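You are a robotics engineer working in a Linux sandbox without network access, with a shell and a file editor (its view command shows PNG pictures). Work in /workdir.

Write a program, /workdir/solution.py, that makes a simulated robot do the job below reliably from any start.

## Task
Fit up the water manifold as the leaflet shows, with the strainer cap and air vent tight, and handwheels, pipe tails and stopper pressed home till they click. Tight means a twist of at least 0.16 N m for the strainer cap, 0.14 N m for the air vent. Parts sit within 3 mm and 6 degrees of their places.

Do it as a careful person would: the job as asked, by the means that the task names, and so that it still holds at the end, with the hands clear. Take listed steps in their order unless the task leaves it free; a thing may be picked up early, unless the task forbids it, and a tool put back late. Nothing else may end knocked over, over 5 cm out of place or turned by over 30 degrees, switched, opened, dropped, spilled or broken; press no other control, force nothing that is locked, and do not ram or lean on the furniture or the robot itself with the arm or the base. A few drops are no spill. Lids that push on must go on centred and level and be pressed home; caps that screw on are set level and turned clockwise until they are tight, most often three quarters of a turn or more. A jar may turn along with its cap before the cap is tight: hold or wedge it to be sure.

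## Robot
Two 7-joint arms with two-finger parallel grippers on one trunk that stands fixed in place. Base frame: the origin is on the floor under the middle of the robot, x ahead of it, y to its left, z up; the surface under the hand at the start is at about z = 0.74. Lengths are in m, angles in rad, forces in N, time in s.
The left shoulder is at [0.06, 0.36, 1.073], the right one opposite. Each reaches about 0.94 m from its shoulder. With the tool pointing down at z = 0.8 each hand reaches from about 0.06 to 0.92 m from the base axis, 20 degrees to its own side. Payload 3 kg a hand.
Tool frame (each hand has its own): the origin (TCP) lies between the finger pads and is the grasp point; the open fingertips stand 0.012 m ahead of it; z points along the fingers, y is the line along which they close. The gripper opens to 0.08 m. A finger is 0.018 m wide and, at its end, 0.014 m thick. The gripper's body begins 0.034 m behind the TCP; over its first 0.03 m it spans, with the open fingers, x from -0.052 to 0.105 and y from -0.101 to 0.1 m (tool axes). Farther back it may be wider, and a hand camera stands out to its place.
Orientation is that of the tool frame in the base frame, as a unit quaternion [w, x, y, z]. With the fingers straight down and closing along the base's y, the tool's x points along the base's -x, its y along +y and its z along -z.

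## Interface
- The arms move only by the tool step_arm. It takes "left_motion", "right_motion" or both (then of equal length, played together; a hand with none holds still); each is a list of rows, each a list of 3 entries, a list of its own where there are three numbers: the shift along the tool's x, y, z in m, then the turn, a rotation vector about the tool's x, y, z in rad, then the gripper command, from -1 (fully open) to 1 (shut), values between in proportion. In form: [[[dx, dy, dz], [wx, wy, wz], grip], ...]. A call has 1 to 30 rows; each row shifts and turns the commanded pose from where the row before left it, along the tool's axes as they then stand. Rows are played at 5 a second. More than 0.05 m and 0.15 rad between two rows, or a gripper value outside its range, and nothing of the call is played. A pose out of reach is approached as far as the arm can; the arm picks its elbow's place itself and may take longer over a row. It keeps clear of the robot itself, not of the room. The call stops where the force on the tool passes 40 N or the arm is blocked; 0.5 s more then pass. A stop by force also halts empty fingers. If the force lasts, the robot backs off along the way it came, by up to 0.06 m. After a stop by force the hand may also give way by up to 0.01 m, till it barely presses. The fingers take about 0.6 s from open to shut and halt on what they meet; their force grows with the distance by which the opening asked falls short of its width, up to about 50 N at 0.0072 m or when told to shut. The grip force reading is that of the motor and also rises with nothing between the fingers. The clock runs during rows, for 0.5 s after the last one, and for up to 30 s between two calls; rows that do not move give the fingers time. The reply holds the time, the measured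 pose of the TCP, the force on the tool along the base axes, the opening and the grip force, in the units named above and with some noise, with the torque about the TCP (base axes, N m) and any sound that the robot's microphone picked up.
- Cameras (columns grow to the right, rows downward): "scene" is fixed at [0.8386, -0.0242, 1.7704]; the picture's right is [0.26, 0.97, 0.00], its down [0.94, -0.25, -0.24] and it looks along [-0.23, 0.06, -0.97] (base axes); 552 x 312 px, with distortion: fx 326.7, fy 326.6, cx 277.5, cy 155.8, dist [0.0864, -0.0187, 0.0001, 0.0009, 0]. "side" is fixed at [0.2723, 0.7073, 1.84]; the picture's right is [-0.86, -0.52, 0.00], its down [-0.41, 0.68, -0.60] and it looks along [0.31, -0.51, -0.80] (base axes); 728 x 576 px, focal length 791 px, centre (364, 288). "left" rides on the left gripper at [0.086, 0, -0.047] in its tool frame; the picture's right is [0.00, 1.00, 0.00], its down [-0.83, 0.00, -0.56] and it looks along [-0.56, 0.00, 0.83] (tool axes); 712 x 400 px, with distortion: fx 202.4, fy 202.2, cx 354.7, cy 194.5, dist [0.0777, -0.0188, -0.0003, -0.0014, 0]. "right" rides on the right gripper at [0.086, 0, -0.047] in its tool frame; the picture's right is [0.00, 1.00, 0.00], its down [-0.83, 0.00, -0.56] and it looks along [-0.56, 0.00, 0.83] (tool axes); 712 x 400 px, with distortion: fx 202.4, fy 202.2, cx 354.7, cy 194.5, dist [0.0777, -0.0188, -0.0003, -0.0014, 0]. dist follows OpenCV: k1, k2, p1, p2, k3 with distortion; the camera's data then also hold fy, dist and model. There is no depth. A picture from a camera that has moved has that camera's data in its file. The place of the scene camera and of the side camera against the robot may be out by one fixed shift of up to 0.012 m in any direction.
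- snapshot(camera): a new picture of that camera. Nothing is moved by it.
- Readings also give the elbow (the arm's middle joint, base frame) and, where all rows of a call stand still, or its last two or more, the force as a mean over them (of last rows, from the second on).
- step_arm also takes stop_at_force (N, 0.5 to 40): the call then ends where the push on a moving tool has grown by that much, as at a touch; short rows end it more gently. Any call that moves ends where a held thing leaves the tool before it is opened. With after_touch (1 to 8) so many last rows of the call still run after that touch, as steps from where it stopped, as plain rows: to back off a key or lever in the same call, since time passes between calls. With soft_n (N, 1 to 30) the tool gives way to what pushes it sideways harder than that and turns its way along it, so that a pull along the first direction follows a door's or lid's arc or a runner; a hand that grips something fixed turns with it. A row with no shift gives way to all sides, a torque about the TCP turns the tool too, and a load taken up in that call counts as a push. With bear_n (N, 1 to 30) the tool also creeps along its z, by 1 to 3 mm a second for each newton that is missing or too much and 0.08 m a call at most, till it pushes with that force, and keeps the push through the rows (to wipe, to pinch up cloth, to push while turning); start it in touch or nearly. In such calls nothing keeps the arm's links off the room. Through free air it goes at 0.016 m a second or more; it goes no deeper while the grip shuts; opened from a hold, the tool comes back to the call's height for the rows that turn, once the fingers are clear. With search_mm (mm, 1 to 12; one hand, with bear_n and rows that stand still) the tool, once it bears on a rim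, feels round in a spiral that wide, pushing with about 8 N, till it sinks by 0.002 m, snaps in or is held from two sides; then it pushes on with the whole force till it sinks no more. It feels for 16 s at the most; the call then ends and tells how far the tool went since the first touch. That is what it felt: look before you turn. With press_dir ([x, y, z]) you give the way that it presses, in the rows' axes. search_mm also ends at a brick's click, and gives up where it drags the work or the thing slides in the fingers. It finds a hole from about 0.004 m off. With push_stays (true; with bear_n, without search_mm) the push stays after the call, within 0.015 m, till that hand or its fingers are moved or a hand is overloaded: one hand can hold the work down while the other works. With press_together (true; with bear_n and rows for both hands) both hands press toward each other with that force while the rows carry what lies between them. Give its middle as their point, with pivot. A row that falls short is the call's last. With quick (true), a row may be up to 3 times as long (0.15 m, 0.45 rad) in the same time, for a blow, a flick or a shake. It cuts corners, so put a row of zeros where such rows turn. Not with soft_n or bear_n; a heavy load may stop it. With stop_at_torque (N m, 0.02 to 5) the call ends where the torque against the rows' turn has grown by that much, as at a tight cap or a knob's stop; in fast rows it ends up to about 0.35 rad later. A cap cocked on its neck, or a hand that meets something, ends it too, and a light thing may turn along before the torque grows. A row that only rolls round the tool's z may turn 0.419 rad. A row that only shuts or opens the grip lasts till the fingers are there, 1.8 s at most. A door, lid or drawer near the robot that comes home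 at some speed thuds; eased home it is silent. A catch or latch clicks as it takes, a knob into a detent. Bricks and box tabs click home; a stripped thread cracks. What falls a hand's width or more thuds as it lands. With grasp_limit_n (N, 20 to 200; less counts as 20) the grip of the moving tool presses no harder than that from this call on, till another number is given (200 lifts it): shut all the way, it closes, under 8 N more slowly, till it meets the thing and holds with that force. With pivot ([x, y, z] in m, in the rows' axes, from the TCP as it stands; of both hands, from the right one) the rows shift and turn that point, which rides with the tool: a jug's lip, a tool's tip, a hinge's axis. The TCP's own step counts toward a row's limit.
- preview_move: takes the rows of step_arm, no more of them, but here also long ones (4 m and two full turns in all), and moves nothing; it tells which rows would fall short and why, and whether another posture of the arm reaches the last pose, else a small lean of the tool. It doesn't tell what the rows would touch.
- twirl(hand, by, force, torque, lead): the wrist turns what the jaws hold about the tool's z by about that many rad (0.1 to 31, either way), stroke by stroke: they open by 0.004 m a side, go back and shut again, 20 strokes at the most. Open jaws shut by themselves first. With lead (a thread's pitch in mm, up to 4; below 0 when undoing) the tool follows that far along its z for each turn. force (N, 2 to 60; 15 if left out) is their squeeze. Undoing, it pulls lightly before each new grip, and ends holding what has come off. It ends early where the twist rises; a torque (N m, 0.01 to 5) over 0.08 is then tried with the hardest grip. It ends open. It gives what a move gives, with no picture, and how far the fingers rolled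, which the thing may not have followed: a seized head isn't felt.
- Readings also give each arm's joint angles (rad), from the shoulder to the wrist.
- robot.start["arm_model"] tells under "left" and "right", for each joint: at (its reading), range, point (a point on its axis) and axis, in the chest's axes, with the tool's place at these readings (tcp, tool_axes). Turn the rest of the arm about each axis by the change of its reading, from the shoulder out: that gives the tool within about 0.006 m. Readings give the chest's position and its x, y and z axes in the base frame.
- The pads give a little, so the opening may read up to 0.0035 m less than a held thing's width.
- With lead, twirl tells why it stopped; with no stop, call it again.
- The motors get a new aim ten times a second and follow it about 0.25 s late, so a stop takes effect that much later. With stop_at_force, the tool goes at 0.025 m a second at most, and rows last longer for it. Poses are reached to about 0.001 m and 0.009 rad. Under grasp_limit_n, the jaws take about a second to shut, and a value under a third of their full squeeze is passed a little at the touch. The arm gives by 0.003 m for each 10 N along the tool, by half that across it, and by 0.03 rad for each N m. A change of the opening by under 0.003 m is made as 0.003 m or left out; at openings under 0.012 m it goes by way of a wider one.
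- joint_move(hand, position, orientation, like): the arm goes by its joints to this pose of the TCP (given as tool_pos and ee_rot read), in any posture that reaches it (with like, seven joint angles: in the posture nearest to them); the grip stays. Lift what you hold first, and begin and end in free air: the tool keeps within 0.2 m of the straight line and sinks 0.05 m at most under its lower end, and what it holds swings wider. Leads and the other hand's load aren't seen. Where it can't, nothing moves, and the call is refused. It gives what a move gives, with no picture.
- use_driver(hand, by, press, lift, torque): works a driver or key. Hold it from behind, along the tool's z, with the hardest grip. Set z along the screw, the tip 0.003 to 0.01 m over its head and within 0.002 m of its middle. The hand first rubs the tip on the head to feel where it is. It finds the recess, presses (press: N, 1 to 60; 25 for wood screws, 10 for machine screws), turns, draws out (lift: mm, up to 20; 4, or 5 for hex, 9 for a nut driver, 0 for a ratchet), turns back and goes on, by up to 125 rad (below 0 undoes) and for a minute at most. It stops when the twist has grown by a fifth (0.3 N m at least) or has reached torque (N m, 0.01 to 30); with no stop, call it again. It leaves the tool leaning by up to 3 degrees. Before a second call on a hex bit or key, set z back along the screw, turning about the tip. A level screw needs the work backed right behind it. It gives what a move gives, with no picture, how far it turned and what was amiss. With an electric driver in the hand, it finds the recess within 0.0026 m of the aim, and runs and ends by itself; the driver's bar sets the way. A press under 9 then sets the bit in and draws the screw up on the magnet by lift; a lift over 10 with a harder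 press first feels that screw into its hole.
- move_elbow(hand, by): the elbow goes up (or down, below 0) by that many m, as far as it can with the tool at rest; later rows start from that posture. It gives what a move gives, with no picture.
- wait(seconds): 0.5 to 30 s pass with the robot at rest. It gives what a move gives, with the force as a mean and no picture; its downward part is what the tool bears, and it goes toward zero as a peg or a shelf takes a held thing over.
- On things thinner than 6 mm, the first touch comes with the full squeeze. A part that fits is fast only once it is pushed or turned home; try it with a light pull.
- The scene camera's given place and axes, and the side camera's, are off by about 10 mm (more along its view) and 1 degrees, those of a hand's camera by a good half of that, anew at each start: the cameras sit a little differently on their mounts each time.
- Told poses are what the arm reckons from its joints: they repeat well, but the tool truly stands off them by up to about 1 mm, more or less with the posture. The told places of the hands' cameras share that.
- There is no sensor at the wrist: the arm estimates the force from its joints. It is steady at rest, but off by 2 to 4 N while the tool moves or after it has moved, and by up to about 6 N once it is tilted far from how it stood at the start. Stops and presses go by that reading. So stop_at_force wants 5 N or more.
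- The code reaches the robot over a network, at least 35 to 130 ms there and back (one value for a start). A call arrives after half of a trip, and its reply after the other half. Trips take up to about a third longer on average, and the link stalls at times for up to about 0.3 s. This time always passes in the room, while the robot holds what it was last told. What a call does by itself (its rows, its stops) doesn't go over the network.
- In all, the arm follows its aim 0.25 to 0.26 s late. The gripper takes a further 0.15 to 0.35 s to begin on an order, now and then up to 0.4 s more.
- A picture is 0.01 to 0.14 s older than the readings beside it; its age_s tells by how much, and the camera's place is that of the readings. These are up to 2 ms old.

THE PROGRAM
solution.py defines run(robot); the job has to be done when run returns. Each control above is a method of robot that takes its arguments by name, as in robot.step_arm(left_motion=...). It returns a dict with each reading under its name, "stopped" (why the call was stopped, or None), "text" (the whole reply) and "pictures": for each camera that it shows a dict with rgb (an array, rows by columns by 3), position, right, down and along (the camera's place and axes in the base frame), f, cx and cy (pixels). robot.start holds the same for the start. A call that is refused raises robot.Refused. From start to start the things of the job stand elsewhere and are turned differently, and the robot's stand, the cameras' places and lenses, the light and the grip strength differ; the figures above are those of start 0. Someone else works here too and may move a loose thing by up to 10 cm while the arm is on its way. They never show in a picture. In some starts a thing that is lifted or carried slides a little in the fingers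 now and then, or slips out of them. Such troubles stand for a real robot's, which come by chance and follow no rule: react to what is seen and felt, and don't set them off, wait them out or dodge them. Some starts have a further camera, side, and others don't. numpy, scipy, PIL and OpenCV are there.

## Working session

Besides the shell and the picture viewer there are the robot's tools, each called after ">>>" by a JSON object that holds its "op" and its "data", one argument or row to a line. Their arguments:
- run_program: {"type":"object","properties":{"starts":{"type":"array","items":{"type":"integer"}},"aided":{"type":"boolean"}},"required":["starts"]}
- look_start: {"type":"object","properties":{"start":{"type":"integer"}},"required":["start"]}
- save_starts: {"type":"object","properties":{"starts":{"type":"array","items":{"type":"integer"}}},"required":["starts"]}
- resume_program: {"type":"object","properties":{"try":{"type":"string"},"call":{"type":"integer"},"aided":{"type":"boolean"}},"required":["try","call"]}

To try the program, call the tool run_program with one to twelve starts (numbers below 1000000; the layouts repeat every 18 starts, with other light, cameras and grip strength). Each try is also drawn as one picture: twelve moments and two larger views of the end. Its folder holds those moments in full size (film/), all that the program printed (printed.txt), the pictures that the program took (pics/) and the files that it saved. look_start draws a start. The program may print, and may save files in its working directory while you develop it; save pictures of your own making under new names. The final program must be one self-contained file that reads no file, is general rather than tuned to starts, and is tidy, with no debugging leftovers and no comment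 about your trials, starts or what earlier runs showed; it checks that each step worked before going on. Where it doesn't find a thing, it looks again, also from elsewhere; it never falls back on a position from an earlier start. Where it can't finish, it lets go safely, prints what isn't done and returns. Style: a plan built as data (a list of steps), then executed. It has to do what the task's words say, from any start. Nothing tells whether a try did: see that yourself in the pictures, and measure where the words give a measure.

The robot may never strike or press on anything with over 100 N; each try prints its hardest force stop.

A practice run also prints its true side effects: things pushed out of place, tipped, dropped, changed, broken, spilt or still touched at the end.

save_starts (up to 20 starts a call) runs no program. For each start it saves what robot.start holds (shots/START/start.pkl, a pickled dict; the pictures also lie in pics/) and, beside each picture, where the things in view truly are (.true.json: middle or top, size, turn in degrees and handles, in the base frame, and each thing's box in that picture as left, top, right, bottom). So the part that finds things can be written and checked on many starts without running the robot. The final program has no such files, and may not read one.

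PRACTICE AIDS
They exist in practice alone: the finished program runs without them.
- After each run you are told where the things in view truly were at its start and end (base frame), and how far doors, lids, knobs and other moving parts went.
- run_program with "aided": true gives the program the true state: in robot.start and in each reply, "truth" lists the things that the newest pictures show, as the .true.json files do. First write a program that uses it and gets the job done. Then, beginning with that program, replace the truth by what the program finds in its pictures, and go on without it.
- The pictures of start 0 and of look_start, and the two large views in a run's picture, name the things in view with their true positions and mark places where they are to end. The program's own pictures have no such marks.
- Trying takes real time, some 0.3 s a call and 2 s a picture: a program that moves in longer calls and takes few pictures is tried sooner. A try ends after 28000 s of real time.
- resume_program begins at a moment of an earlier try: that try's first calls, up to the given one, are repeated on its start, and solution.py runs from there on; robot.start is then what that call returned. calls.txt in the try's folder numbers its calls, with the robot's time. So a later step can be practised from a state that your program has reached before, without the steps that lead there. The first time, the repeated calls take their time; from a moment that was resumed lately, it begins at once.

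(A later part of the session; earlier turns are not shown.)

>>> {"op": "run_program", "data": {
  "starts": [74,75,76,77,78,79,80,81,82,84,85,87]
}}

```text
start 74: the program ran to its end; ended at 859 s after 320 calls; force stops 0; side effects: none; picture: runs/025_start74/film.png
truly, at the start (base frame, m): water manifold middle [0.568, -0.051, 0.776], turned -4.0 degrees; strainer middle [0.651, 0.263, 0.776], turned -18.0 degrees; strainer cap middle [0.709, 0.258, 0.763], turned 160.0 degrees; air vent middle [0.627, 0.134, 0.762], turned 160.0 degrees; handwheel middle [0.481, 0.1, 0.753], turned 86.0 degrees; pipe tail middle [0.665, -0.45, 0.798], turned -81.0 degrees; handwheel middle [0.64, 0.305, 0.761], turned -91.0 degrees; pipe tail middle [0.565, -0.335, 0.798], turned -81.0 degrees; handwheel middle [0.769, 0.296, 0.761], turned 143.0 degrees; pipe tail middle [0.644, -0.322, 0.798], turned -81.0 degrees; handwheel middle [0.695, 0.194, 0.761], turned -118.0 degrees; blanking stopper middle [0.612, -0.41, 0.759], turned 69.0 degrees; pipe board middle [0.653, -0.381, 0.752], turned -81.0 degrees; valve parts board middle [0.65, 0.245, 0.744], turned -91.0 degrees; leaflet middle [0.914, -0.076, 0.873], turned -88.0 degrees
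truly, at the end (base frame, m): water manifold middle [0.567, -0.051, 0.776], turned -4.0 degrees; strainer middle [0.449, -0.008, 0.792], turned -15.0 degrees; strainer cap middle [0.45, -0.008, 0.812], turned 42.0 degrees; air vent middle [0.694, -0.024, 0.822], turned 141.0 degrees; handwheel middle [0.502, -0.011, 0.816], turned 104.0 degrees; pipe tail middle [0.497, -0.081, 0.834], turned -81.0 degrees; handwheel middle [0.55, -0.015, 0.816], turned -105.0 degrees; pipe tail middle [0.545, -0.084, 0.834], turned -81.0 degrees; handwheel middle [0.598, -0.018, 0.816], turned 142.0 degrees; pipe tail middle [0.593, -0.088, 0.834], turned -81.0 degrees; handwheel middle [0.646, -0.021, 0.816], turned -120.0 degrees; blanking stopper middle [0.641, -0.091, 0.805], turned -83.0 degrees; orange work t-shirt middle [0.612, -0.668, 0.784], its own corners (two of the hem, then the upper outer ends) [[0.62, -0.762, 0.743], [0.594, -0.658, 0.742], [0.741, -0.749, 0.752], [0.553, -0.737, 0.741]], the middle of its top edge [0.644, -0.558, 0.745], 12% lying open; pipe board middle [0.653, -0.381, 0.752], turned -81.0 degrees; valve parts board middle [0.65, 0.245, 0.744], turned -91.0 degrees
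The manifold is fitted up.

start 75: the program ran to its end; ended at 852 s after 329 calls; force stops 1, the hardest at 42 N; side effects: none; picture: runs/025_start75/film.png
truly, at the start (base frame, m): water manifold middle [0.6, -0.013, 0.776], turned 161.0 degrees; strainer middle [0.693, 0.343, 0.776], turned -69.0 degrees; strainer cap middle [0.7, 0.28, 0.763], turned -14.0 degrees; air vent middle [0.753, 0.319, 0.762], turned 8.0 degrees; handwheel middle [0.597, 0.396, 0.761], turned -61.0 degrees; pipe tail middle [0.619, -0.407, 0.798], turned -102.0 degrees; handwheel middle [0.652, 0.359, 0.761], turned -89.0 degrees; pipe tail middle [0.568, -0.263, 0.798], turned -102.0 degrees; handwheel middle [0.867, 0.313, 0.753], turned -62.0 degrees; pipe tail middle [0.646, -0.28, 0.798], turned -102.0 degrees; handwheel middle [0.597, 0.285, 0.761], turned -34.0 degrees; blanking stopper middle [0.632, -0.32, 0.759], turned -17.0 degrees; pipe board middle [0.634, -0.339, 0.752], turned -102.0 degrees; leaflet middle [0.92, -0.034, 0.873], turned -91.0 degrees; valve parts board middle [0.663, 0.3, 0.744], turned -89.0 degrees
truly, at the end (base frame, m): water manifold middle [0.6, -0.013, 0.776], turned 161.0 degrees; strainer middle [0.702, -0.086, 0.792], turned -71.0 degrees; strainer cap middle [0.702, -0.086, 0.812], turned -14.0 degrees; air vent middle [0.471, -0.005, 0.822], turned 99.0 degrees; handwheel middle [0.653, -0.069, 0.816], turned -61.0 degrees; pipe tail middle [0.676, -0.003, 0.834], turned -102.0 degrees; handwheel middle [0.608, -0.053, 0.816], turned -101.0 degrees; pipe tail middle [0.631, 0.013, 0.834], turned -74.0 degrees; handwheel middle [0.562, -0.037, 0.816], turned -177.0 degrees; pipe tail middle [0.585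, 0.029, 0.834], turned -104.0 degrees; handwheel middle [0.517, -0.021, 0.816], turned -36.0 degrees; blanking stopper middle [0.54, 0.045, 0.805], turned -97.0 degrees; orange work t-shirt middle [0.612, -0.619, 0.784], its own corners (two of the hem, then the upper outer ends) [[0.62, -0.712, 0.743], [0.594, -0.608, 0.742], [0.741, -0.699, 0.752], [0.553, -0.687, 0.741]], the middle of its top edge [0.644, -0.508, 0.745], 12% lying open; pipe board middle [0.634, -0.339, 0.752], turned -102.0 degrees; valve parts board middle [0.663, 0.3, 0.744], turned -89.0 degrees
truly, parts that move: green trial tile slides from 0 (shut) to 4 (open) mm: 0 at the start, 0 to 0 on the way, 0 at the end
The manifold is fitted up.

start 76: the program ran to its end; ended at 970 s after 364 calls; force stops 3, the hardest at 45 N; side effects: none; picture: runs/025_start76/film.png
truly, at the start (base frame, m): water manifold middle [0.594, -0.152, 0.776], turned -168.0 degrees; strainer middle [0.681, 0.092, 0.776], turned -57.0 degrees; strainer cap middle [0.591, 0.213, 0.763], turned 112.0 degrees; air vent middle [0.598, 0.299, 0.754], turned -103.0 degrees; handwheel middle [0.417, 0.03, 0.753], turned 117.0 degrees; pipe tail middle [0.636, -0.548, 0.798], turned -96.0 degrees; handwheel middle [0.646, 0.21, 0.761], turned -86.0 degrees; pipe tail middle [0.57, -0.41, 0.798], turned -96.0 degrees; handwheel middle [0.627, 0.033, 0.761], turned 45.0 degrees; pipe tail middle [0.649, -0.419, 0.798], turned -96.0 degrees; handwheel middle [0.6, 0.108, 0.761], turned 118.0 degrees; blanking stopper middle [0.612, -0.498, 0.759], turned -18.0 degrees; valve parts board middle [0.659, 0.15, 0.744], turned -86.0 degrees; pipe board middle [0.643, -0.478, 0.752], turned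 -96.0 degrees
truly, at the end (base frame, m): water manifold middle [0.595, -0.152, 0.776], turned -168.0 degrees; strainer middle [0.72, -0.163, 0.792], turned -59.0 degrees; strainer cap middle [0.719, -0.163, 0.812], turned 112.0 degrees; air vent middle [0.479, -0.212, 0.822], turned -120.0 degrees; handwheel middle [0.668, -0.173, 0.816], turned 114.0 degrees; pipe tail middle [0.654, -0.105, 0.834], turned -102.0 degrees; handwheel middle [0.621, -0.183, 0.816], turned 12.0 degrees; pipe tail middle [0.607, -0.114, 0.834], turned -102.0 degrees; handwheel middle [0.574, -0.192, 0.816], turned 34.0 degrees; pipe tail middle [0.56, -0.124, 0.834], turned -99.0 degrees; handwheel middle [0.527, -0.202, 0.816], turned 117.0 degrees; blanking stopper middle [0.513, -0.133, 0.805], turned -90.0 degrees; pipe board middle [0.643, -0.479, 0.752], turned -96.0 degrees; orange work t-shirt middle [0.612, -0.768, 0.784], its own corners (two of the hem, then the upper outer ends) [[0.62, -0.862, 0.743], [0.594, -0.758, 0.742], [0.741, -0.849, 0.752], [0.553, -0.837, 0.741]], the middle of its top edge [0.644, -0.658, 0.745], 12% lying open
Setback: the stopper is no longer between the fingers; trying again.
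The manifold is fitted up.

start 77: the program ran to its end; ended at 877 s after 313 calls; force stops 0; side effects: none; picture: runs/025_start77/film.png
truly, at the start (base frame, m): water manifold middle [0.597, -0.178, 0.776], turned 166.0 degrees; strainer middle [0.683, 0.14, 0.776], turned -53.0 degrees; strainer cap middle [0.601, 0.087, 0.763], turned -169.0 degrees; air vent middle [0.802, 0.139, 0.756], turned -18.0 degrees; handwheel middle [0.565, 0.27, 0.753], turned 75.0 degrees; pipe tail middle [0.622, -0.546, 0.798], turned -94.0 degrees; handwheel middle [0.591, 0.166, 0.761], turned -93.0 degrees; pipe tail middle [0.552, -0.41, 0.798], turned -94.0 degrees; handwheel middle [0.466, -0.011, 0.753], turned 40.0 degrees; pipe tail middle [0.632, -0.416, 0.798], turned -94.0 degrees; handwheel middle [0.664, 0.084, 0.761], turned -140.0 degrees; blanking stopper middle [0.673, -0.459, 0.759], turned 132.0 degrees; valve parts board middle [0.659, 0.099, 0.744], turned -89.0 degrees; pipe board middle [0.627, -0.476, 0.752], turned -94.0 degrees
truly, at the end (base frame, m): water manifold middle [0.597, -0.178, 0.776], turned 165.0 degrees; strainer cap middle [0.704, -0.242, 0.812], turned -172.0 degrees; air vent middle [0.467, -0.18, 0.822], turned 89.0 degrees; handwheel middle [0.654, -0.229, 0.816], turned -177.0 degrees; pipe tail middle [0.672, -0.161, 0.834], turned -98.0 degrees; handwheel middle [0.608, -0.217, 0.816], turned -94.0 degrees; pipe tail middle [0.626, -0.149, 0.834], turned -98.0 degrees; handwheel middle [0.561, -0.205, 0.816], turned 18.0 degrees; pipe tail middle [0.579, -0.137, 0.834], turned -95.0 degrees; handwheel middle [0.515, -0.192, 0.816], turned -142.0 degrees; blanking stopper middle [0.533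, -0.125, 0.805], turned -69.0 degrees; pipe board middle [0.627, -0.476, 0.752], turned -94.0 degrees; orange work t-shirt middle [0.612, -0.769, 0.784], its own corners (two of the hem, then the upper outer ends) [[0.62, -0.862, 0.743], [0.594, -0.758, 0.742], [0.741, -0.849, 0.752], [0.553, -0.837, 0.741]], the middle of its top edge [0.644, -0.658, 0.745], 12% lying open
The manifold is fitted up.

start 78: the program ran to its end; ended at 816 s after 320 calls; force stops 1, the hardest at 40 N; side effects: none; picture: runs/025_start78/film.png
truly, at the start (base frame, m): water manifold middle [0.623, -0.066, 0.776], turned -90.0 degrees; strainer middle [0.664, 0.319, 0.776], turned -31.0 degrees; strainer cap middle [0.763, 0.245, 0.763], turned -144.0 degrees; air vent middle [0.824, 0.19, 0.762], turned 98.0 degrees; handwheel middle [0.822, 0.439, 0.753], turned -42.0 degrees; pipe tail middle [0.681, -0.479, 0.798], turned -82.0 degrees; handwheel middle [0.753, 0.319, 0.761], turned -125.0 degrees; pipe tail middle [0.582, -0.363, 0.798], turned -82.0 degrees; handwheel middle [0.567, 0.235, 0.753], turned 2.0 degrees; pipe tail middle [0.662, -0.351, 0.798], turned -82.0 degrees; handwheel middle [0.656, 0.274, 0.761], turned -103.0 degrees; blanking stopper middle [0.722, -0.411, 0.759], turned -169.0 degrees; pipe board middle [0.67, -0.41, 0.752], turned -82.0 degrees; valve parts board middle [0.714, 0.265, 0.744], turned -93.0 degrees
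truly, at the end (base frame, m): water manifold middle [0.623, -0.066, 0.776], turned -90.0 degrees; strainer middle [0.658, 0.053, 0.792], turned -34.0 degrees; strainer cap middle [0.659, 0.053, 0.812], turned -138.0 degrees; air vent middle [0.657, -0.192, 0.822], turned 93.0 degrees; handwheel middle [0.659, 0.001, 0.816], turned 95.0 degrees; pipe tail middle [0.589, 0.002, 0.834], turned -81.0 degrees; handwheel middle [0.658, -0.047, 0.816], turned -177.0 degrees; pipe tail middle [0.588, -0.046, 0.834], turned -122.0 degrees; handwheel middle [0.658, -0.095, 0.816], turned 41.0 degrees; pipe tail middle [0.588, -0.094, 0.834], turned -122.0 degrees; handwheel middle [0.657, -0.143, 0.816], turned -65.0 degrees; blanking stopper middle [0.587, -0.142, 0.805], turned -120.0 degrees; orange work t-shirt middle [0.662, -0.669, 0.784], its own corners (two of the hem, then the upper outer ends) [[0.67, -0.762, 0.743], [0.644, -0.658, 0.742], [0.791, -0.749, 0.752], [0.603, -0.737, 0.741]], the middle of its top edge [0.694, -0.558, 0.745], 12% lying open; pipe board middle [0.67, -0.41, 0.752], turned -82.0 degrees
The manifold is fitted up.

start 79: the program ran to its end; ended at 929 s after 339 calls; force stops 2, the hardest at 43 N; side effects: none; picture: runs/025_start79/film.png
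truly, at the start (base frame, m): water manifold middle [0.691, -0.09, 0.776], turned -22.0 degrees; strainer middle [0.773, 0.275, 0.776], turned -157.0 degrees; strainer cap middle [0.785, 0.204, 0.763], turned 97.0 degrees; air vent middle [0.846, 0.25, 0.762], turned 130.0 degrees; handwheel middle [0.663, 0.089, 0.761], turned -9.0 degrees; pipe tail middle [0.738, -0.473, 0.798], turned -91.0 degrees; handwheel middle [0.69, 0.272, 0.761], turned -87.0 degrees; pipe tail middle [0.66, -0.342, 0.798], turned -91.0 degrees; handwheel middle [0.624, 0.236, 0.761], turned 55.0 degrees; pipe tail middle [0.74, -0.343, 0.798], turned -91.0 degrees; handwheel middle [0.695, 0.203, 0.761], turned -81.0 degrees; blanking stopper middle [0.715, -0.389, 0.758], turned 72.0 degrees; valve parts board middle [0.739, 0.216, 0.744], turned -81.0 degrees; pipe board middle [0.739, -0.403, 0.752], turned -91.0 degrees
truly, at the end (base frame, m): water manifold middle [0.68, -0.094, 0.776], turned -26.0 degrees; strainer middle [0.587, -0.011, 0.792], turned -162.0 degrees; strainer cap middle [0.587, -0.011, 0.812], turned 93.0 degrees; air vent middle [0.808, -0.117, 0.822], turned 174.0 degrees; handwheel middle [0.634, -0.034, 0.816], turned 9.0 degrees; pipe tail middle [0.604, -0.097, 0.834], turned -88.0 degrees; handwheel middle [0.677, -0.054, 0.816], turned -89.0 degrees; pipe tail middle [0.647, -0.117, 0.834], turned -93.0 degrees; handwheel middle [0.72, -0.075, 0.816], turned 123.0 degrees; pipe tail middle [0.69, -0.138, 0.834], turned -67.0 degrees; handwheel middle [0.764, -0.096, 0.816], turned -32.0 degrees; blanking stopper middle [0.734, -0.159, 0.805], turned -29.0 degrees; orange work t-shirt middle [0.712, -0.669, 0.784], its own corners (two of the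 hem, then the upper outer ends) [[0.72, -0.762, 0.743], [0.694, -0.658, 0.742], [0.841, -0.749, 0.752], [0.653, -0.737, 0.741]], the middle of its top edge [0.744, -0.558, 0.745], 12% lying open; pipe board middle [0.739, -0.403, 0.752], turned -91.0 degrees
The manifold is fitted up.

start 80: the program ran to its end; ended at 909 s after 336 calls; force stops 1, the hardest at 40 N; side effects: none; picture: runs/025_start80/film.png
truly, at the start (base frame, m): water manifold middle [0.639, -0.151, 0.776], turned -83.0 degrees; strainer middle [0.707, 0.205, 0.776], turned 14.0 degrees; strainer cap middle [0.586, 0.208, 0.763], turned 87.0 degrees; air vent middle [0.606, 0.29, 0.756], turned 127.0 degrees; handwheel middle [0.755, 0.21, 0.761], turned 76.0 degrees; pipe tail middle [0.619, -0.584, 0.798], turned -99.0 degrees; handwheel middle [0.664, 0.192, 0.761], turned -4.0 degrees; pipe tail middle [0.56, -0.444, 0.798], turned -99.0 degrees; handwheel middle [0.74, 0.104, 0.761], turned 67.0 degrees; pipe tail middle [0.639, -0.456, 0.798], turned -99.0 degrees; handwheel middle [0.613, 0.112, 0.761], turned -113.0 degrees; blanking stopper middle [0.669, -0.486, 0.758], turned 179.0 degrees; valve parts board middle [0.655, 0.15, 0.744], turned -90.0 degrees; pipe board middle [0.63, -0.515, 0.752], turned -99.0 degrees; leaflet middle [0.917, -0.146, 0.873], turned -91.0 degrees
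truly, at the end (base frame, m): water manifold middle [0.638, -0.151, 0.776], turned -83.0 degrees; strainer middle [0.659, -0.028, 0.792], turned 12.0 degrees; strainer cap middle [0.659, -0.028, 0.812], turned 86.0 degrees; air vent middle [0.687, -0.271, 0.822], turned 89.0 degrees; handwheel middle [0.665, -0.079, 0.816], turned 35.0 degrees; pipe tail middle [0.596, -0.087, 0.834], turned -91.0 degrees; handwheel middle [0.671, -0.127, 0.816], turned 13.0 degrees; pipe tail middle [0.601, -0.135, 0.834], turned -99.0 degrees; handwheel middle [0.676, -0.175, 0.816], turned 95.0 degrees; pipe tail middle [0.607, -0.183, 0.834], turned -120.0 degrees; handwheel middle [0.682, -0.222, 0.816], turned -165.0 degrees; blanking stopper middle [0.612, -0.23, 0.805], turned -129.0 degrees; pipe board middle [0.63, -0.515, 0.752], turned -99.0 degrees; orange work t-shirt middle [0.612, -0.768, 0.784], its own corners (two of the hem, then the upper outer ends) [[0.62, -0.862, 0.743], [0.594, -0.758, 0.742], [0.741, -0.849, 0.752], [0.553, -0.837, 0.741]], the middle of its top edge [0.644, -0.658, 0.745], 12% lying open
The manifold is fitted up.

start 81: the program ran to its end; ended at 1220 s after 481 calls; force stops 2, the hardest at 41 N; side effects: none; picture: runs/025_start81/film.png
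truly, at the start (base frame, m): water manifold middle [0.593, -0.026, 0.776], turned -16.0 degrees; strainer middle [0.689, 0.348, 0.776], turned -96.0 degrees; strainer cap middle [0.642, 0.266, 0.763], turned 69.0 degrees; air vent middle [0.524, 0.367, 0.762], turned 180.0 degrees; handwheel middle [0.766, 0.177, 0.753], turned 41.0 degrees; pipe tail middle [0.615, -0.394, 0.798], turned -86.0 degrees; handwheel middle [0.642, 0.356, 0.761], turned 132.0 degrees; pipe tail middle [0.527, -0.269, 0.798], turned -86.0 degrees; handwheel middle [0.592, 0.488, 0.753], turned 51.0 degrees; pipe tail middle [0.607, -0.264, 0.798], turned -86.0 degrees; handwheel middle [0.587, 0.304, 0.761], turned 64.0 degrees; blanking stopper middle [0.613, -0.306, 0.759], turned -45.0 degrees; valve parts board middle [0.617, 0.291, 0.744], turned -96.0 degrees; pipe board middle [0.611, -0.324, 0.752], turned -86.0 degrees
truly, at the end (base frame, m): water manifold middle [0.593, -0.025, 0.776], turned -16.0 degrees; strainer middle [0.487, 0.041, 0.792], turned -97.0 degrees; strainer cap middle [0.487, 0.042, 0.812], turned 71.0 degrees; air vent middle [0.722, -0.027, 0.822], turned -59.0 degrees; handwheel middle [0.537, 0.027, 0.816], turned 40.0 degrees; pipe tail middle [0.517, -0.04, 0.834], turned -87.0 degrees; handwheel middle [0.583, 0.014, 0.816], turned 130.0 degrees; pipe tail middle [0.563, -0.053, 0.834], turned -67.0 degrees; handwheel middle [0.629, 0.0, 0.816], turned 19.0 degrees; pipe tail middle [0.61, -0.067, 0.834], turned -87.0 degrees; handwheel middle [0.675, -0.013, 0.816], turned 64.0 degrees; blanking stopper middle [0.656, -0.08, 0.805], turned -64.0 degrees; orange work t-shirt middle [0.612, -0.619, 0.784], its own corners (two of the hem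, then the upper outer ends) [[0.62, -0.712, 0.743], [0.594, -0.608, 0.742], [0.741, -0.699, 0.752], [0.553, -0.687, 0.741]], the middle of its top edge [0.644, -0.508, 0.745], 12% lying open; pipe board middle [0.61, -0.324, 0.752], turned -86.0 degrees; valve parts board middle [0.617, 0.291, 0.744], turned -96.0 degrees
Setback: the air vent is no longer between the fingers; trying again.
Setback: the fingers shut at 0 mm on the black handwheel; trying again.
Setback: the green pipe tail is no longer between the fingers; trying again.
The manifold is fitted up.

start 82: the program ran to its end; ended at 874 s after 339 calls; force stops 4, the hardest at 44 N; side effects: none; picture: runs/025_start82/film.png
truly, at the start (base frame, m): water manifold middle [0.683, -0.064, 0.776], turned -89.0 degrees; strainer middle [0.769, 0.301, 0.776], turned 36.0 degrees; strainer cap middle [0.77, 0.211, 0.763], turned -114.0 degrees; air vent middle [0.749, 0.137, 0.762], turned 31.0 degrees; handwheel middle [0.604, 0.161, 0.761], turned -147.0 degrees; pipe tail middle [0.702, -0.442, 0.798], turned -87.0 degrees; handwheel middle [0.696, 0.258, 0.761], turned 1.0 degrees; pipe tail middle [0.614, -0.317, 0.798], turned -87.0 degrees; handwheel middle [0.719, 0.427, 0.753], turned 36.0 degrees; pipe tail middle [0.694, -0.312, 0.798], turned -87.0 degrees; handwheel middle [0.639, 0.27, 0.761], turned -14.0 degrees; blanking stopper middle [0.745, -0.435, 0.759], turned 71.0 degrees; valve parts board middle [0.705, 0.25, 0.744], turned -90.0 degrees; pipe board middle [0.698, -0.372, 0.752], turned -87.0 degrees
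truly, at the end (base frame, m): water manifold middle [0.683, -0.063, 0.776], turned -89.0 degrees; strainer middle [0.717, 0.057, 0.792], turned 32.0 degrees; strainer cap middle [0.717, 0.058, 0.812], turned 153.0 degrees; air vent middle [0.719, -0.187, 0.822], turned 114.0 degrees; handwheel middle [0.718, 0.006, 0.816], turned -119.0 degrees; pipe tail middle [0.648, 0.005, 0.834], turned -88.0 degrees; handwheel middle [0.718, -0.042, 0.816], turned -51.0 degrees; pipe tail middle [0.648, -0.043, 0.834], turned -88.0 degrees; handwheel middle [0.719, -0.09, 0.816], turned 65.0 degrees; pipe tail middle [0.649, -0.091, 0.834], turned -127.0 degrees; handwheel middle [0.719, -0.138, 0.816], turned 34.0 degrees; blanking stopper middle [0.649, -0.139, 0.805], turned 160.0 degrees; orange work t-shirt middle [0.662, -0.669, 0.784], its own corners (two of the hem, then the upper outer ends) [[0.67, -0.762, 0.743], [0.644, -0.658, 0.742], [0.791, -0.749, 0.752], [0.603, -0.737, 0.741]], the middle of its top edge [0.694, -0.558, 0.745], 12% lying open; pipe board middle [0.699, -0.373, 0.752], turned -87.0 degrees
The manifold is fitted up.

start 84: the program ran to its end; ended at 1262 s after 489 calls; force stops 0; side effects: none; picture: runs/025_start84/film.png
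truly, at the start (base frame, m): water manifold middle [0.684, -0.095, 0.776], turned 179.0 degrees; strainer middle [0.757, 0.248, 0.776], turned -88.0 degrees; strainer cap middle [0.723, 0.16, 0.763], turned -82.0 degrees; air vent middle [0.723, 0.1, 0.762], turned 85.0 degrees; handwheel middle [0.832, 0.009, 0.753], turned 67.0 degrees; pipe tail middle [0.705, -0.49, 0.798], turned -90.0 degrees; handwheel middle [0.682, 0.241, 0.761], turned -88.0 degrees; pipe tail middle [0.625, -0.36, 0.798], turned -90.0 degrees; handwheel middle [0.608, 0.265, 0.761], turned 142.0 degrees; pipe tail middle [0.705, -0.36, 0.798], turned -90.0 degrees; handwheel middle [0.655, 0.144, 0.761], turned -34.0 degrees; blanking stopper middle [0.649, -0.479, 0.758], turned 0.0 degrees; valve parts board middle [0.694, 0.181, 0.744], turned -88.0 degrees; pipe board middle [0.705, -0.42, 0.752], turned -90.0 degrees
truly, at the end (base frame, m): water manifold middle [0.684, -0.095, 0.776], turned 179.0 degrees; strainer middle [0.704, 0.008, 0.751], turned 90.0 degrees; strainer cap middle [0.723, 0.16, 0.763], turned -82.0 degrees; air vent middle [0.72, 0.1, 0.762], turned 175.0 degrees; handwheel middle [0.832, 0.009, 0.753], turned 67.0 degrees; pipe tail middle [0.705, -0.49, 0.798], turned -90.0 degrees; handwheel middle [0.682, 0.241, 0.761], turned -88.0 degrees; pipe tail middle [0.625, -0.36, 0.798], turned -90.0 degrees; handwheel middle [0.608, 0.265, 0.761], turned 142.0 degrees; pipe tail middle [0.705, -0.36, 0.798], turned -90.0 degrees; handwheel middle [0.655, 0.144, 0.761], turned -34.0 degrees; blanking stopper middle [0.649, -0.479, 0.758], turned 0.0 degrees; orange work t-shirt middle [0.662, -0.718, 0.784], its own corners (two of the hem, then the upper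 outer ends) [[0.67, -0.812, 0.743], [0.644, -0.708, 0.742], [0.791, -0.799, 0.752], [0.603, -0.787, 0.741]], the middle of its top edge [0.694, -0.608, 0.745], 12% lying open; pipe board middle [0.705, -0.42, 0.752], turned -90.0 degrees
Setback: the strainer is no longer between the fingers; trying again.
Setback: the strainer is nowhere to be seen; trying again.
Setback: the strainer is nowhere to be seen; trying again.
Setback: the strainer is nowhere to be seen; trying again.
Setback: the strainer is nowhere to be seen; trying again.
Setback: the strainer is nowhere to be seen; trying again.
Stopping: the strainer is nowhere to be seen.
Not fitted: strainer, strainer cap, air vent, stopper, blue handwheel, green handwheel, yellow handwheel, black handwheel, blue pipe tail, green pipe tail, yell

start 85: the program ran to its end; ended at 828 s after 318 calls; force stops 2, the hardest at 44 N; side effects: none; picture: runs/025_start85/film.png
truly, at the start (base frame, m): water manifold middle [0.609, -0.061, 0.776], turned 4.0 degrees; strainer middle [0.707, 0.309, 0.776], turned -86.0 degrees; strainer cap middle [0.712, 0.24, 0.763], turned -86.0 degrees; air vent middle [0.806, 0.304, 0.754], turned 91.0 degrees; handwheel middle [0.574, 0.239, 0.761], turned -24.0 degrees; pipe tail middle [0.616, -0.445, 0.798], turned -100.0 degrees; handwheel middle [0.654, 0.24, 0.761], turned 132.0 degrees; pipe tail middle [0.56, -0.304, 0.798], turned -100.0 degrees; handwheel middle [0.648, 0.074, 0.753], turned -40.0 degrees; pipe tail middle [0.638, -0.317, 0.798], turned -100.0 degrees; handwheel middle [0.628, 0.304, 0.761], turned 32.0 degrees; blanking stopper middle [0.613, -0.348, 0.759], turned -38.0 degrees; pipe board middle [0.628, -0.376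, 0.752], turned -100.0 degrees; leaflet middle [0.892, -0.059, 0.873], turned -89.0 degrees; valve parts board middle [0.646, 0.24, 0.744], turned -86.0 degrees
truly, at the end (base frame, m): water manifold middle [0.609, -0.06, 0.776], turned 4.0 degrees; strainer middle [0.487, -0.034, 0.792], turned -89.0 degrees; strainer cap middle [0.487, -0.033, 0.812], turned -88.0 degrees; air vent middle [0.731, -0.017, 0.822], turned 97.0 degrees; handwheel middle [0.539, -0.03, 0.816], turned 84.0 degrees; pipe tail middle [0.543, -0.1, 0.834], turned -103.0 degrees; handwheel middle [0.586, -0.027, 0.816], turned 131.0 degrees; pipe tail middle [0.591, -0.096, 0.834], turned -103.0 degrees; handwheel middle [0.634, -0.023, 0.816], turned 0.0 degrees; pipe tail middle [0.639, -0.093, 0.834], turned -103.0 degrees; handwheel middle [0.682, -0.02, 0.816], turned 21.0 degrees; blanking stopper middle [0.687, -0.09, 0.805], turned -50.0 degrees; orange work t-shirt middle [0.612, -0.668, 0.784], its own corners (two of the hem, then the upper outer ends) [[0.62, -0.762, 0.743], [0.594, -0.658, 0.742], [0.741, -0.749, 0.752], [0.553, -0.737, 0.741]], the middle of its top edge [0.644, -0.558, 0.745], 12% lying open; pipe board middle [0.628, -0.376, 0.752], turned -100.0 degrees; valve parts board middle [0.646, 0.24, 0.744], turned -86.0 degrees
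The manifold is fitted up.

start 87: the program ran to its end; ended at 950 s after 368 calls; force stops 0; side effects: none; picture: runs/025_start87/film.png
truly, at the start (base frame, m): water manifold middle [0.621, -0.037, 0.776], turned 161.0 degrees; strainer middle [0.642, 0.311, 0.776], turned 164.0 degrees; strainer cap middle [0.77, 0.245, 0.763], turned -90.0 degrees; air vent middle [0.729, 0.357, 0.762], turned -1.0 degrees; handwheel middle [0.782, 0.184, 0.761], turned -152.0 degrees; pipe tail middle [0.688, -0.458, 0.798], turned -82.0 degrees; handwheel middle [0.635, 0.255, 0.761], turned -177.0 degrees; pipe tail middle [0.591, -0.341, 0.798], turned -82.0 degrees; handwheel middle [0.693, 0.134, 0.761], turned 180.0 degrees; pipe tail middle [0.67, -0.329, 0.798], turned -82.0 degrees; handwheel middle [0.693, 0.259, 0.761], turned 75.0 degrees; blanking stopper middle [0.616, -0.426, 0.758], turned 3.0 degrees; pipe board middle [0.679, -0.389, 0.752], turned -82.0 degrees; valve parts board middle [0.705, 0.25, 0.744], turned -90.0 degrees
truly, at the end (base frame, m): water manifold middle [0.621, -0.038, 0.776], turned 161.0 degrees; strainer middle [0.723, -0.11, 0.792], turned -117.0 degrees; strainer cap middle [0.723, -0.11, 0.812], turned -90.0 degrees; air vent middle [0.492, -0.03, 0.822], turned -12.0 degrees; handwheel middle [0.674, -0.093, 0.816], turned -153.0 degrees; pipe tail middle [0.697, -0.027, 0.834], turned -82.0 degrees; handwheel middle [0.629, -0.077, 0.816], turned -179.0 degrees; pipe tail middle [0.652, -0.011, 0.834], turned -82.0 degrees; handwheel middle [0.583, -0.061, 0.816], turned 170.0 degrees; pipe tail middle [0.606, 0.005, 0.834], turned -82.0 degrees; handwheel middle [0.538, -0.046, 0.816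], turned 73.0 degrees; blanking stopper middle [0.561, 0.02, 0.805], turned -70.0 degrees; orange work t-shirt middle [0.662, -0.669, 0.784], its own corners (two of the hem, then the upper outer ends) [[0.67, -0.762, 0.743], [0.644, -0.658, 0.742], [0.791, -0.749, 0.752], [0.603, -0.737, 0.741]], the middle of its top edge [0.694, -0.558, 0.745], 12% lying open; pipe board middle [0.679, -0.389, 0.752], turned -82.0 degrees
Setback: the air vent is no longer between the fingers; trying again.
The manifold is fitted up.
```

```bash
cd /workdir; sed -n 1,16p runs/025_start84/log.txt | cut -c1-230; grep -B6 -A2 "shut at 0" runs/025_start81/log.txt | cut -c1-330; cat dev/load.py | sed -n 20,60p
```

```text
[36|60] survey 
[36|60] survey -> manifold [684.3  -93.71 740.  ] z[0. 0. 1.] strainer [756.0, 250.0, 777.0]; strainer cap [722.0, 162.0, 763.0]; air vent [722.0, 101.0, 762.0]; stopper [650.0, -478.0, 758.0]; blue handwheel [832.0, 10.0, 754.0];
[36|60] fit ==================== strainer
[41|101]  confirm -> w14 True [756.57 249.78 748.11] z[0. 0. 1.] 
[41|101]  take left strainer [756.6 249.8 808.1] yaw -0 tilt 0.0 cost 0.3 w 21/37
[44|110]     . step_arm left {'stop_at_force': 9} [757.4 248.8 808.2] F [-2.2, -0.4, 3.1] o 0.0366 []
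[46|113]  put_down left for right
[48|117]   check_hold -> w15 ok hold [ 0.26  0.   60.49] z[-0. -0. -1.] 
[49|121]     . step_arm left {'stop_at_force': 5} [674.1  23.6 800.4] F [-0.2, -3.8, 0.1] o 0.0197 ['stopped in row 13 (left hand) FORCE']
[51|123]  put_down -> [673.1  23.9 860.7] yaw -0 tilt 0.0
[56|137]  confirm -> w16 True [674.44  25.72 740.12] z[ 0. -0.  1.] 
[56|137]  take right strainer [674.5  25.7 797.1] yaw 0 tilt 0.1 cost 1.6 w 21/37
[59|147]     . step_arm right {'stop_at_force': 9} [673.5  25.5 797.5] F [-2.0, 0.9, -0.6] o 0.0371 []
[62|152]    . step_arm right {} [771.9 -94.4 908. ] F [-2.2, 1.9, -2.6] o 0.0 ['stopped in row 8 (right hand): the held thing left the tool; the commanded pose is now the measured one']
Setback: the strainer is no longer between the fingers; trying again.
[62|152] survey 
[239|673]   measure_manifold -> w53  0.75 [592.19 -24.75] yaw -16.44 off [-0.69  1.16  0.82]
[239|673]  see_in_seat -> w53 rise 0.4 
[239|673] fit ==================== black handwheel
[242|679]  confirm -> w54 True [586.51 305.2  747.97] z[0. 0. 1.] 
[242|679]  take left black handwheel [586.5 305.2 771. ] yaw -160 tilt 10.0 cost 1.3 w 32/48
[245|688]     . step_arm left {'stop_at_force': 9} [587.1 303.8 770.6] F [0.6, -0.4, -0.6] o 0.048 []
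Setback: the fingers shut at 0 mm on the black handwheel; trying again.
[248|692] survey 
[283|761] survey -> manifold [592.5 -24.5 740. ] z[0. 0. 1.] stopper [613.0, -306.0, 759.0]; black handwheel [636.0, 293.0, 761.0]; blue pipe tail [616.0, -393.0, 798.0]; green pipe tail [527.0, -269.0, 798.0]; yellow pipe tail [607.0, -264.0, 798.0]
    for t in pickle.load(open(d+'/truth.pkl','rb')):
        if not any(u['name']==t['name'] and np.linalg.norm(np.subtract(u['centre'],t['centre']))<0.012 for u in T): T.append(t)
    return cams,vs,T
import cv2
PAL=np.array([(120,170,220),(150,160,80),(255,255,255),(130,130,130),(0,0,0),(0,0,0),(0,120,170),(90,0,90),(255,0,0),(0,220,0),(0,255,255),(0,0,255),(0,0,0)],np.float32)
def classpic(v): return (np.einsum('chw,ck->hwk',v.shades/255.,PAL)*(0.6+0.4*v.free[...,None])+(1-v.free[...,None])*np.array([90,0,90])).astype(np.uint8)
def sheet(ims,cols,path='/workdir/tmp/a.png',scale=1):
    H=max(a.shape[0] for a in ims);W=max(a.shape[1] for a in ims)
    ims=[np.pad(a,((0,H-a.shape[0]),(0,W-a.shape[1]),(0,0))) for a in ims]
    while len(ims)%cols: ims.append(np.zeros_like(ims[0]))
    a=np.vstack([np.hstack(ims[i:i+cols]) for i in range(0,len(ims),cols)])
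    cv2.imwrite(path,a if scale==1 else cv2.resize(a,None,fx=scale,fy=scale,interpolation=cv2.INTER_AREA))
def kind(p): return 'handwheel' if 'wheel' in p.name else 'pipe tail' if 'tail' in p.name else 'blanking stopper' if 'stopper' in p.name else p.name
def nearest_truth(p,T):
    c=p.middle(); t=min([t for t in T if t['name']==kind(p)],key=lambda t:np.linalg.norm(c-t['centre'])); return t,(c-t['centre'])*1e3,np.degrees(np.arccos(p.pose.axis[2]))
def overlay(v,pr,k=6,half=48,centre=None,reach=2):
    uv=v.project(pr.points); c=np.round(uv.mean(0) if centre is None else v.project(centre)).astype(int)
    im=cv2.getRectSubPix(v.rgb[...,::-1].copy(),(2*half+1,2*half+1),tuple(map(float,c))); im=cv2.resize(im,None,fx=k,fy=k,interpolation=cv2.INTER_CUBIC)
    for u in uv: cv2.circle(im,tuple(np.round(((u-c+half+0.5)*k-0.5)).astype(int).tolist()),1,(255,0,255),-1)
    return im

def run_dir(r): return glob.glob(f'/workdir/runs/{int(str(r).split("s")[0]):03d}_start{str(r).split("s")[1] if "s" in str(r) else "*"}')[0]
_cams={}
def W(r,n):
    """view n of run r, with .rec = the record"""
    d=pickle.load(open(f'{run_dir(r)}/w{n:03d}.pkl','rb'))
    key=(r,d['hand'])
    if key not in _cams:
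        c=S.Camera()
        for f in sorted(glob.glob(run_dir(r)+'/w*.pkl'))[14:]:
            e=pickle.load(open(f,'rb'))
            if e['hand']==d['hand']: c.__dict__.update(e['cam']); break
        else:
            if os.path.exists(run_dir(r)+'/cams.pkl'): c.__dict__.update(pickle.load(open(run_dir(r)+'/cams.pkl','rb'))[d['hand']])
        _cams[key]=c
    p=dict(d['pic']); p['rgb']=cv2.imdecode(p.pop('jpg'),1)
    v=S.View(p,_cams[key],d['opening']); v.rec=d; v.n=n; v.hand=d['hand']; v.reading=S.Pose(*d['reading'])
    return v
def nviews(r): return len(glob.glob(run_dir(r)+'/w*.pkl'))
def scene_of(v):
    sc=S.Scene(S.make_parts())
```

```bash
cd /workdir; cat src/c_shapes.py; sed -n 1,16p src/d_things.py; grep -n "^def \|^class " src/d_things.py src/b_view.py
```

```text
# ---------------------------------------------------------------- shapes, and fitting them to pictures

@dataclass
class Probes:
    """Points on edges, the way out across each edge, and the colour that lies inside."""
    points: np.ndarray
    normals: np.ndarray
    shades: np.ndarray

    def __add__(self, other):
        return Probes(np.vstack([self.points, other.points]), np.vstack([self.normals, other.normals]),
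                      np.r_[self.shades, other.shades].astype(int))

    def __getitem__(self, keep):
        return Probes(self.points[keep], self.normals[keep], self.shades[keep])

    def moved(self, place, axes):
        return Probes(place + self.points @ axes.T, self.normals @ axes.T, self.shades)


NO_PROBES = Probes(np.zeros((0, 3)), np.zeros((0, 3)), np.zeros(0, int))


def edge_probes(points, tangents, outward, colour, eye):
    normals = unit(np.cross(tangents, points - eye))
    normals *= np.sign(np.sum(normals * outward, -1, keepdims=True))
    return Probes(points, normals, np.full(len(points), SHADE[colour]))


def circle(radius, spacing):
    """Directions from the middle to evenly spaced points of a level circle."""
    angles = np.linspace(0, 2 * math.pi, max(10, int(2 * math.pi * radius / spacing)), endpoint=False) + 0.1
    return np.column_stack([np.cos(angles), np.sin(angles), np.zeros(len(angles))])


def ring_probes(middle, radius, colour, eye, outward=1):
    radial = circle(radius, 2.5 * MM)
    return edge_probes(middle + radius * radial, np.cross(UP, radial), outward * radial, colour, eye)


def outline_probes(corners, colour, eye, spacing=6 * MM):
    """Probes along the sides of a flat convex polygon."""
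    probes = NO_PROBES
    for start, end in zip(corners, np.roll(corners, -1, 0)):
        length = np.linalg.norm(end - start)
        points = start + np.arange(spacing, length - spacing / 2, spacing)[:, None] * unit(end - start)
        probes += edge_probes(points, unit(end - start), (start + end) / 2 - corners.mean(0), colour, eye)
    return probes


class Turned:
    """A solid of revolution about z with its foot at the origin, given in mm.

    bands: (low, its radius, high, its radius, colour); "own" stands for the part's own colour.
    marks: rings on the end faces, as (height, radius, colour inside).
    rims: sharp edges, as (height, radius).
    lying: the angles at which its axis rises when it lies on its side.
    grip, give: the heights at which it is held to be fitted, and to be handed to the other hand.
    """

    def __init__(self, bands, marks=(), rims=(), lying=(0,), grip=0, give=0):
        self.grip, self.give, self.rims = grip * MM, give * MM, np.array(rims) * MM
        self.bands = np.array([band[:4] for band in bands]) * MM
        self.colours = [band[4] for band in bands]
        self.marks = [(height * MM, radius * MM, colour) for height, radius, colour in marks]
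        self.length = self.bands[-1, 2]
        self.radius = self.bands[:, [1, 3]].max()
        self.lying = [math.radians(rise) for rise in lying]
        self.skin = np.vstack([height * UP + radius * circle(radius, 4 * MM)
                               for low, r0, high, r1 in self.bands
                               for height, radius in np.linspace((low, r0), (high, r1), 2 + int((high - low) / (5 * MM)))])

    def radii(self, heights):
        return np.interp(heights, self.bands[:, [0, 2]].ravel(), self.bands[:, [1, 3]].ravel())

    def lowest(self, rise):
        """How far the solid reaches under its foot's middle when its axis rises by this sine."""
        heights, radii = self.bands[:, [0, 2]], self.bands[:, [1, 3]]
        return np.max(radii * math.sqrt(max(0.0, 1 - rise * rise)) - heights * rise)

    def blocks(self, eye, points, share=9.0):
        """Whether the line from the eye to each point meets the solid within this share of the way."""
        low, r0, high, r1 = self.bands.T
        way = points - eye
        down = np.where(abs(way[:, 2:]) < 1e-9, 1e-9, way[:, 2:])
        enter, leave = np.sort([(low - eye[2]) / down, (high - eye[2]) / down], axis=0)
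        slope = (r1 - r0) / (high - low)
        start, growth = r0 + slope * (eye[2] - low), slope * down
        a = np.sum(way[:, :2] ** 2, 1, keepdims=True) - growth ** 2
        b = (way[:, :2] @ eye[:2])[:, None] - start * growth
        c = eye[:2] @ eye[:2] - start ** 2
        leave = np.minimum(leave, share)
        nearest = np.clip(-b / np.maximum(a, 1e-12), enter, leave)
        return np.any([((a * t + 2 * b) * t + c < 0) & (enter < leave) for t in (enter, leave, nearest)], axis=(0, 2))

    def silhouette(self, eye, own):
        facing, far = unit(eye * [1, 1, 0] + [1e-9, 0, 0]), math.hypot(*eye[:2]) + 1e-9
        rows = []
        for (low, r0, high, r1), colour in zip(self.bands, self.colours):
            shade = SHADE[own if colour == "own" else colour]
            for height, radius in ((low, r0), (high, r1)):
                radial = circle(radius, 3 * MM)
                rows.append((height * UP + radius * radial, np.cross(UP, radial), shade))
            slope = (r1 - r0) / (high - low)
            cosine = (r0 + slope * (eye[2] - low)) / far
            heights = np.arange(low + 1.5 * MM, high - MM, 3 * MM)[:, None]
            for side in (1, -1) if abs(cosine) < 1 else ():
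                radial = cosine * facing + side * math.sqrt(1 - cosine ** 2) * np.cross(UP, facing)
                points = heights * UP + (r0 + slope * (heights - low)) * radial
                rows.append((points, np.tile(UP + slope * radial, (len(points), 1)), shade))
        points, tangents = (np.vstack([row[k] for row in rows]) for k in (0, 1))
        shades = np.concatenate([np.full(len(row[0]), row[2]) for row in rows])
        normals = unit(np.cross(tangents, points - eye))
        both = Probes(points, normals, shades) + Probes(points, -normals, shades)
        return both[~self.blocks(eye, both.points + 0.1 * MM * both.normals)]

    def creases(self, eye):
        """Probes on the sharp rims that face the eye."""
        probes = sum((ring_probes(height * UP, radius, "white", eye) for height, radius in self.rims), NO_PROBES)
        return probes[~self.blocks(eye, probes.points, 0.985)]

    def markings(self, eye):
        probes = NO_PROBES
        for height, radius, colour in self.marks:
            if unit(eye - height * UP)[2] * (1 if height > 0 else -1) > 0.3:
                probes += ring_probes(height * UP, radius, colour, eye)
        return probes


def pixel_size(view, probes):
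    """Where the probes lie in the picture, and how far a metre along their normals goes there."""
    pixels = view.project(probes.points)
    return pixels, (view.project(probes.points + 1e-4 * probes.normals) - pixels) / 1e-4


def agreement(view, probes, shifts):
    """For each shift of the probes: the sum of (their colour inside minus outside), and how many were in view."""
    if len(probes.points) == 0:
        return np.zeros((2, len(shifts)))
    pixels, across = pixel_size(view, probes)
    step = unit(across) * np.maximum(2.0, 1.6 * MM * np.linalg.norm(across, axis=1, keepdims=True))
    middle = probes.points.mean(0)
    pixels = pixels + (view.project(middle + shifts) - view.project(middle))[:, None]
    inner, outer = view.cells(pixels - step), view.cells(pixels + step)
    seen = view.free[inner] & view.free[outer] & (np.linalg.norm(probes.points - view.place, axis=1) < view.nearest[inner] + 0.012)
    contrast = view.shades[(probes.shades,) + inner].astype(np.float32) - view.shades[(probes.shades,) + outer]
    return np.array([(contrast * seen).sum(1) / 255, seen.sum(1)])


def sharpness(view, probes, shifts):
    """For each shift of the probes: how much of them lies on edges of any colour, from 0 to 1."""
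    across = unit(pixel_size(view, probes)[1])
    pixels = view.project(probes.points + shifts[:, None])
    sideways, downward = (sample(slope, pixels) for slope in view.slopes)
    over = np.linalg.norm(sideways * across[:, :1] + downward * across[:, 1:], axis=-1)
    beside = np.linalg.norm(sideways * across[:, 1:] - downward * across[:, :1], axis=-1)
    seen = view.free[view.cells(pixels)]
    return np.sum(seen * np.maximum(over - 1.5 * beside, 0) / (over + 0.06), axis=1) / (seen.sum(1) + 15.0)


def find_edges(view, probes, reach):
    """For each probe: how far along its normal the edge lies (m), the pixels to a metre, and a weight."""
    pixels, across = pixel_size(view, probes)
    scale = np.linalg.norm(across, axis=1)
    steps = np.arange(-reach - 2.5, reach + 2.6, 0.5)
    line = pixels[:, None] + steps[:, None] * unit(across)[:, None]
    along = unit(across)[:, None, ::-1] * [1, -1]
    colours = sum(sample(view.rgb, line + k * along).astype(np.float32) for k in (-1, 0, 1)) / 3
    cells = view.cells(line)
    shade = view.shades[(probes.shades[:, None],) + cells] / 255
    change = np.linalg.norm(colours[:, 6:-4] + colours[:, 7:-3] - colours[:, 4:-6] - colours[:, 3:-7], axis=-1) / 2
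    drop = np.clip(shade[:, :-10] + shade[:, 2:-8] - shade[:, 10:] - shade[:, 8:-2], 0, 2) / 2
    drop *= view.free[cells][:, :-10] & view.free[cells][:, 10:]
    peaks = (change[:, 1:-1] >= change[:, :-2]) & (change[:, 1:-1] > change[:, 2:])
    merit = (np.sqrt(change) * drop * np.exp(-0.5 * (steps[5:-5] / reach) ** 2))[:, 1:-1] * peaks
    best, each = merit.argmax(1) + 1, np.arange(len(merit))
    offset = steps[5 + best] + 0.5 * np.clip(peak_offset(*(change[each, best + k] for k in (-1, 0, 1))), -1, 1)
    weight = (merit[each, best - 1] > 0) * drop[each, best] * np.minimum(1, change[each, best] / 25)
    return offset / np.maximum(scale, 1), scale, weight * (drop[each, best] > 0.3)


def refine(views, probes_from, place, axes, spread, reaches=(6, 3, 2), pivot=np.zeros(3)):
    """Moves a thing till its edges lie on the edges in the pictures.

    probes_from(eye) gives the probes in the thing's own axes. The columns of spread are the shifts
    and turns (about the pivot) that are open to it, each as large as it is expected to be.
    """
    middle, amounts, moved = place + axes @ pivot, np.zeros(spread.shape[1]), (place, axes)
    for reach in reaches:
        rows, gaps, weights = [], [], []
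        for view in views:
            probes = probes_from((view.place - moved[0]) @ moved[1]).moved(*moved)
            probes = probes[view.shows(probes.points)]
            if len(probes.points):
                offset, scale, weight = find_edges(view, probes, reach)
                lever = probes.points - moved[0] - moved[1] @ pivot
                rows.append(np.c_[probes.normals, np.cross(lever, probes.normals)] @ spread * scale[:, None])
                gaps.append(offset * scale + rows[-1] @ amounts)
                weights.append(weight * min(1.0, 25 / max(weight.sum(), 1)) / 0.4 ** 2)
        if rows:
            rows, gaps, weights = np.vstack(rows), np.concatenate(gaps), np.concatenate(weights)
            for width in reach * np.array([1, 0.7, 0.5, 0.35, 0.3, 0.3]):
                trust = weights / (1 + ((gaps - rows @ amounts) / width) ** 2)
                amounts = np.linalg.solve((rows.T * trust) @ rows + np.eye(len(amounts)), (rows.T * trust) @ gaps)
            new_axes = turn(spread[3:] @ amounts) @ axes
            moved = middle + spread[:3] @ amounts - new_axes @ pivot, new_axes
    return moved


def freedom(shifts, turns, axes=np.eye(3)):
    """A spread for refine: expected shifts (mm) along these axes and turns (degrees) about them."""
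    spread = np.zeros((6, 6))
    spread[:3, :3], spread[3:, 3:] = axes * np.array(shifts) * MM, axes * np.radians(turns)
    return spread


# ---------------------------------------------------------------- the things of the job

WHEEL = Turned([(0, 10.6, 12.5, 10.6, "own"), (12.5, 14.5, 13.5, 16, "own"), (13.5, 16, 24.5, 16, "own"), (24.5, 16, 27.3, 13, "own")],
               marks=[(27.3, 7, "white")], rims=[(0, 10.6), (0, 4.2), (13.5, 15.3), (27.3, 13), (27.3, 7)], lying=(22,), grip=23, give=2.5)
TAIL = Turned([(0, 7.5, 100, 7.5, "own")], rims=[(0, 7.5), (100, 7.5)], grip=80, give=28)
STOPPER = Turned([(0, 6.2, 1.5, 7.4, "own"), (1.5, 7.4, 26.5, 7.4, "own"), (26.5, 10.9, 39, 10.9, "own"), (39, 10.9, 41, 9, "own")],
                 rims=[(0, 6.2), (26.5, 10.9), (41, 9)], lying=(8.2, 0), grip=37, give=9)
STRAINER = Turned([(0, 10, 43, 10, "grey"), (43, 10.5, 56, 10.5, "white")], rims=[(0, 10), (4.7, 10), (43.5, 10.5), (56, 10.5)], grip=57, give=20)
CAP = Turned([(0, 18.6, 29, 19, "own"), (29, 19, 31, 16, "own")], marks=[(0, 14.3, "bore")], rims=[(0, 18.6), (0, 14.3), (29, 19)], grip=20, give=3)
VENT = Turned([(0, 9.5, 12, 9.5, "own"), (12, 12, 14.5, 14, "own"), (14.5, 14, 45, 14, "own"), (45, 14, 48, 11, "own"),
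               (48, 4.8, 56, 4.8, "red")], rims=[(0, 9.6), (1.2, 5.5), (14.2, 14), (56, 4.8)], grip=39, give=21)
CUP = Turned([(0, 14, 16, 14, "board")])
OUTLET = Turned([(0, 12.5, 16, 12.5, "brass")])
BOARD_TOP = TABLE + 8 * MM
src/d_things.py:28:def rod(start, end, radius):
src/d_things.py:35:def manifold_skin():
src/d_things.py:49:def manifold_probes(eye):
src/d_things.py:58:class Pose:
src/d_things.py:78:def standing(place):
src/d_things.py:82:def along(place, axis):
src/d_things.py:87:class Part:
src/d_things.py:112:def likeness(part, pose, views, shifts=np.zeros((1, 3))):
src/d_things.py:123:def match(part, pose, views):
src/d_things.py:129:def slid_hold(part, hold, view):
src/d_things.py:150:def rise_in_seat(part, seat, sunk, views):
src/d_things.py:162:def best_views(views, point, count):
src/d_things.py:168:def evidence(views, points):
src/d_things.py:183:def plan_cells(points):
src/d_things.py:187:def peaks(score, count, apart):
src/d_things.py:197:def stencil(points, weights, angle):
src/d_things.py:206:def search_plan(layers, angles):
src/d_things.py:216:def slab(half_x, half_y, rim):
src/d_things.py:223:def fit_score(views, probes_from, pose):
src/d_things.py:228:def manifold_fits(view, pose):
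src/d_things.py:236:def find_manifold(views):
src/d_things.py:249:def find_boards(views):
src/d_things.py:262:def find_leaflet(views):
src/b_view.py:34:class Camera:
src/b_view.py:45:class View:
src/b_view.py:153:def finger_boxes(opening):
src/b_view.py:163:def sample(image, pixels):
src/b_view.py:171:def wood_like(rgb):
src/b_view.py:176:def grain_map(view, table):
src/b_view.py:191:def grain_matches(views, reach):
src/b_view.py:219:def peak_offset(before, at, after):
src/b_view.py:223:def calibrate(views, cameras):
src/b_view.py:244:def balance(views, cameras):
```

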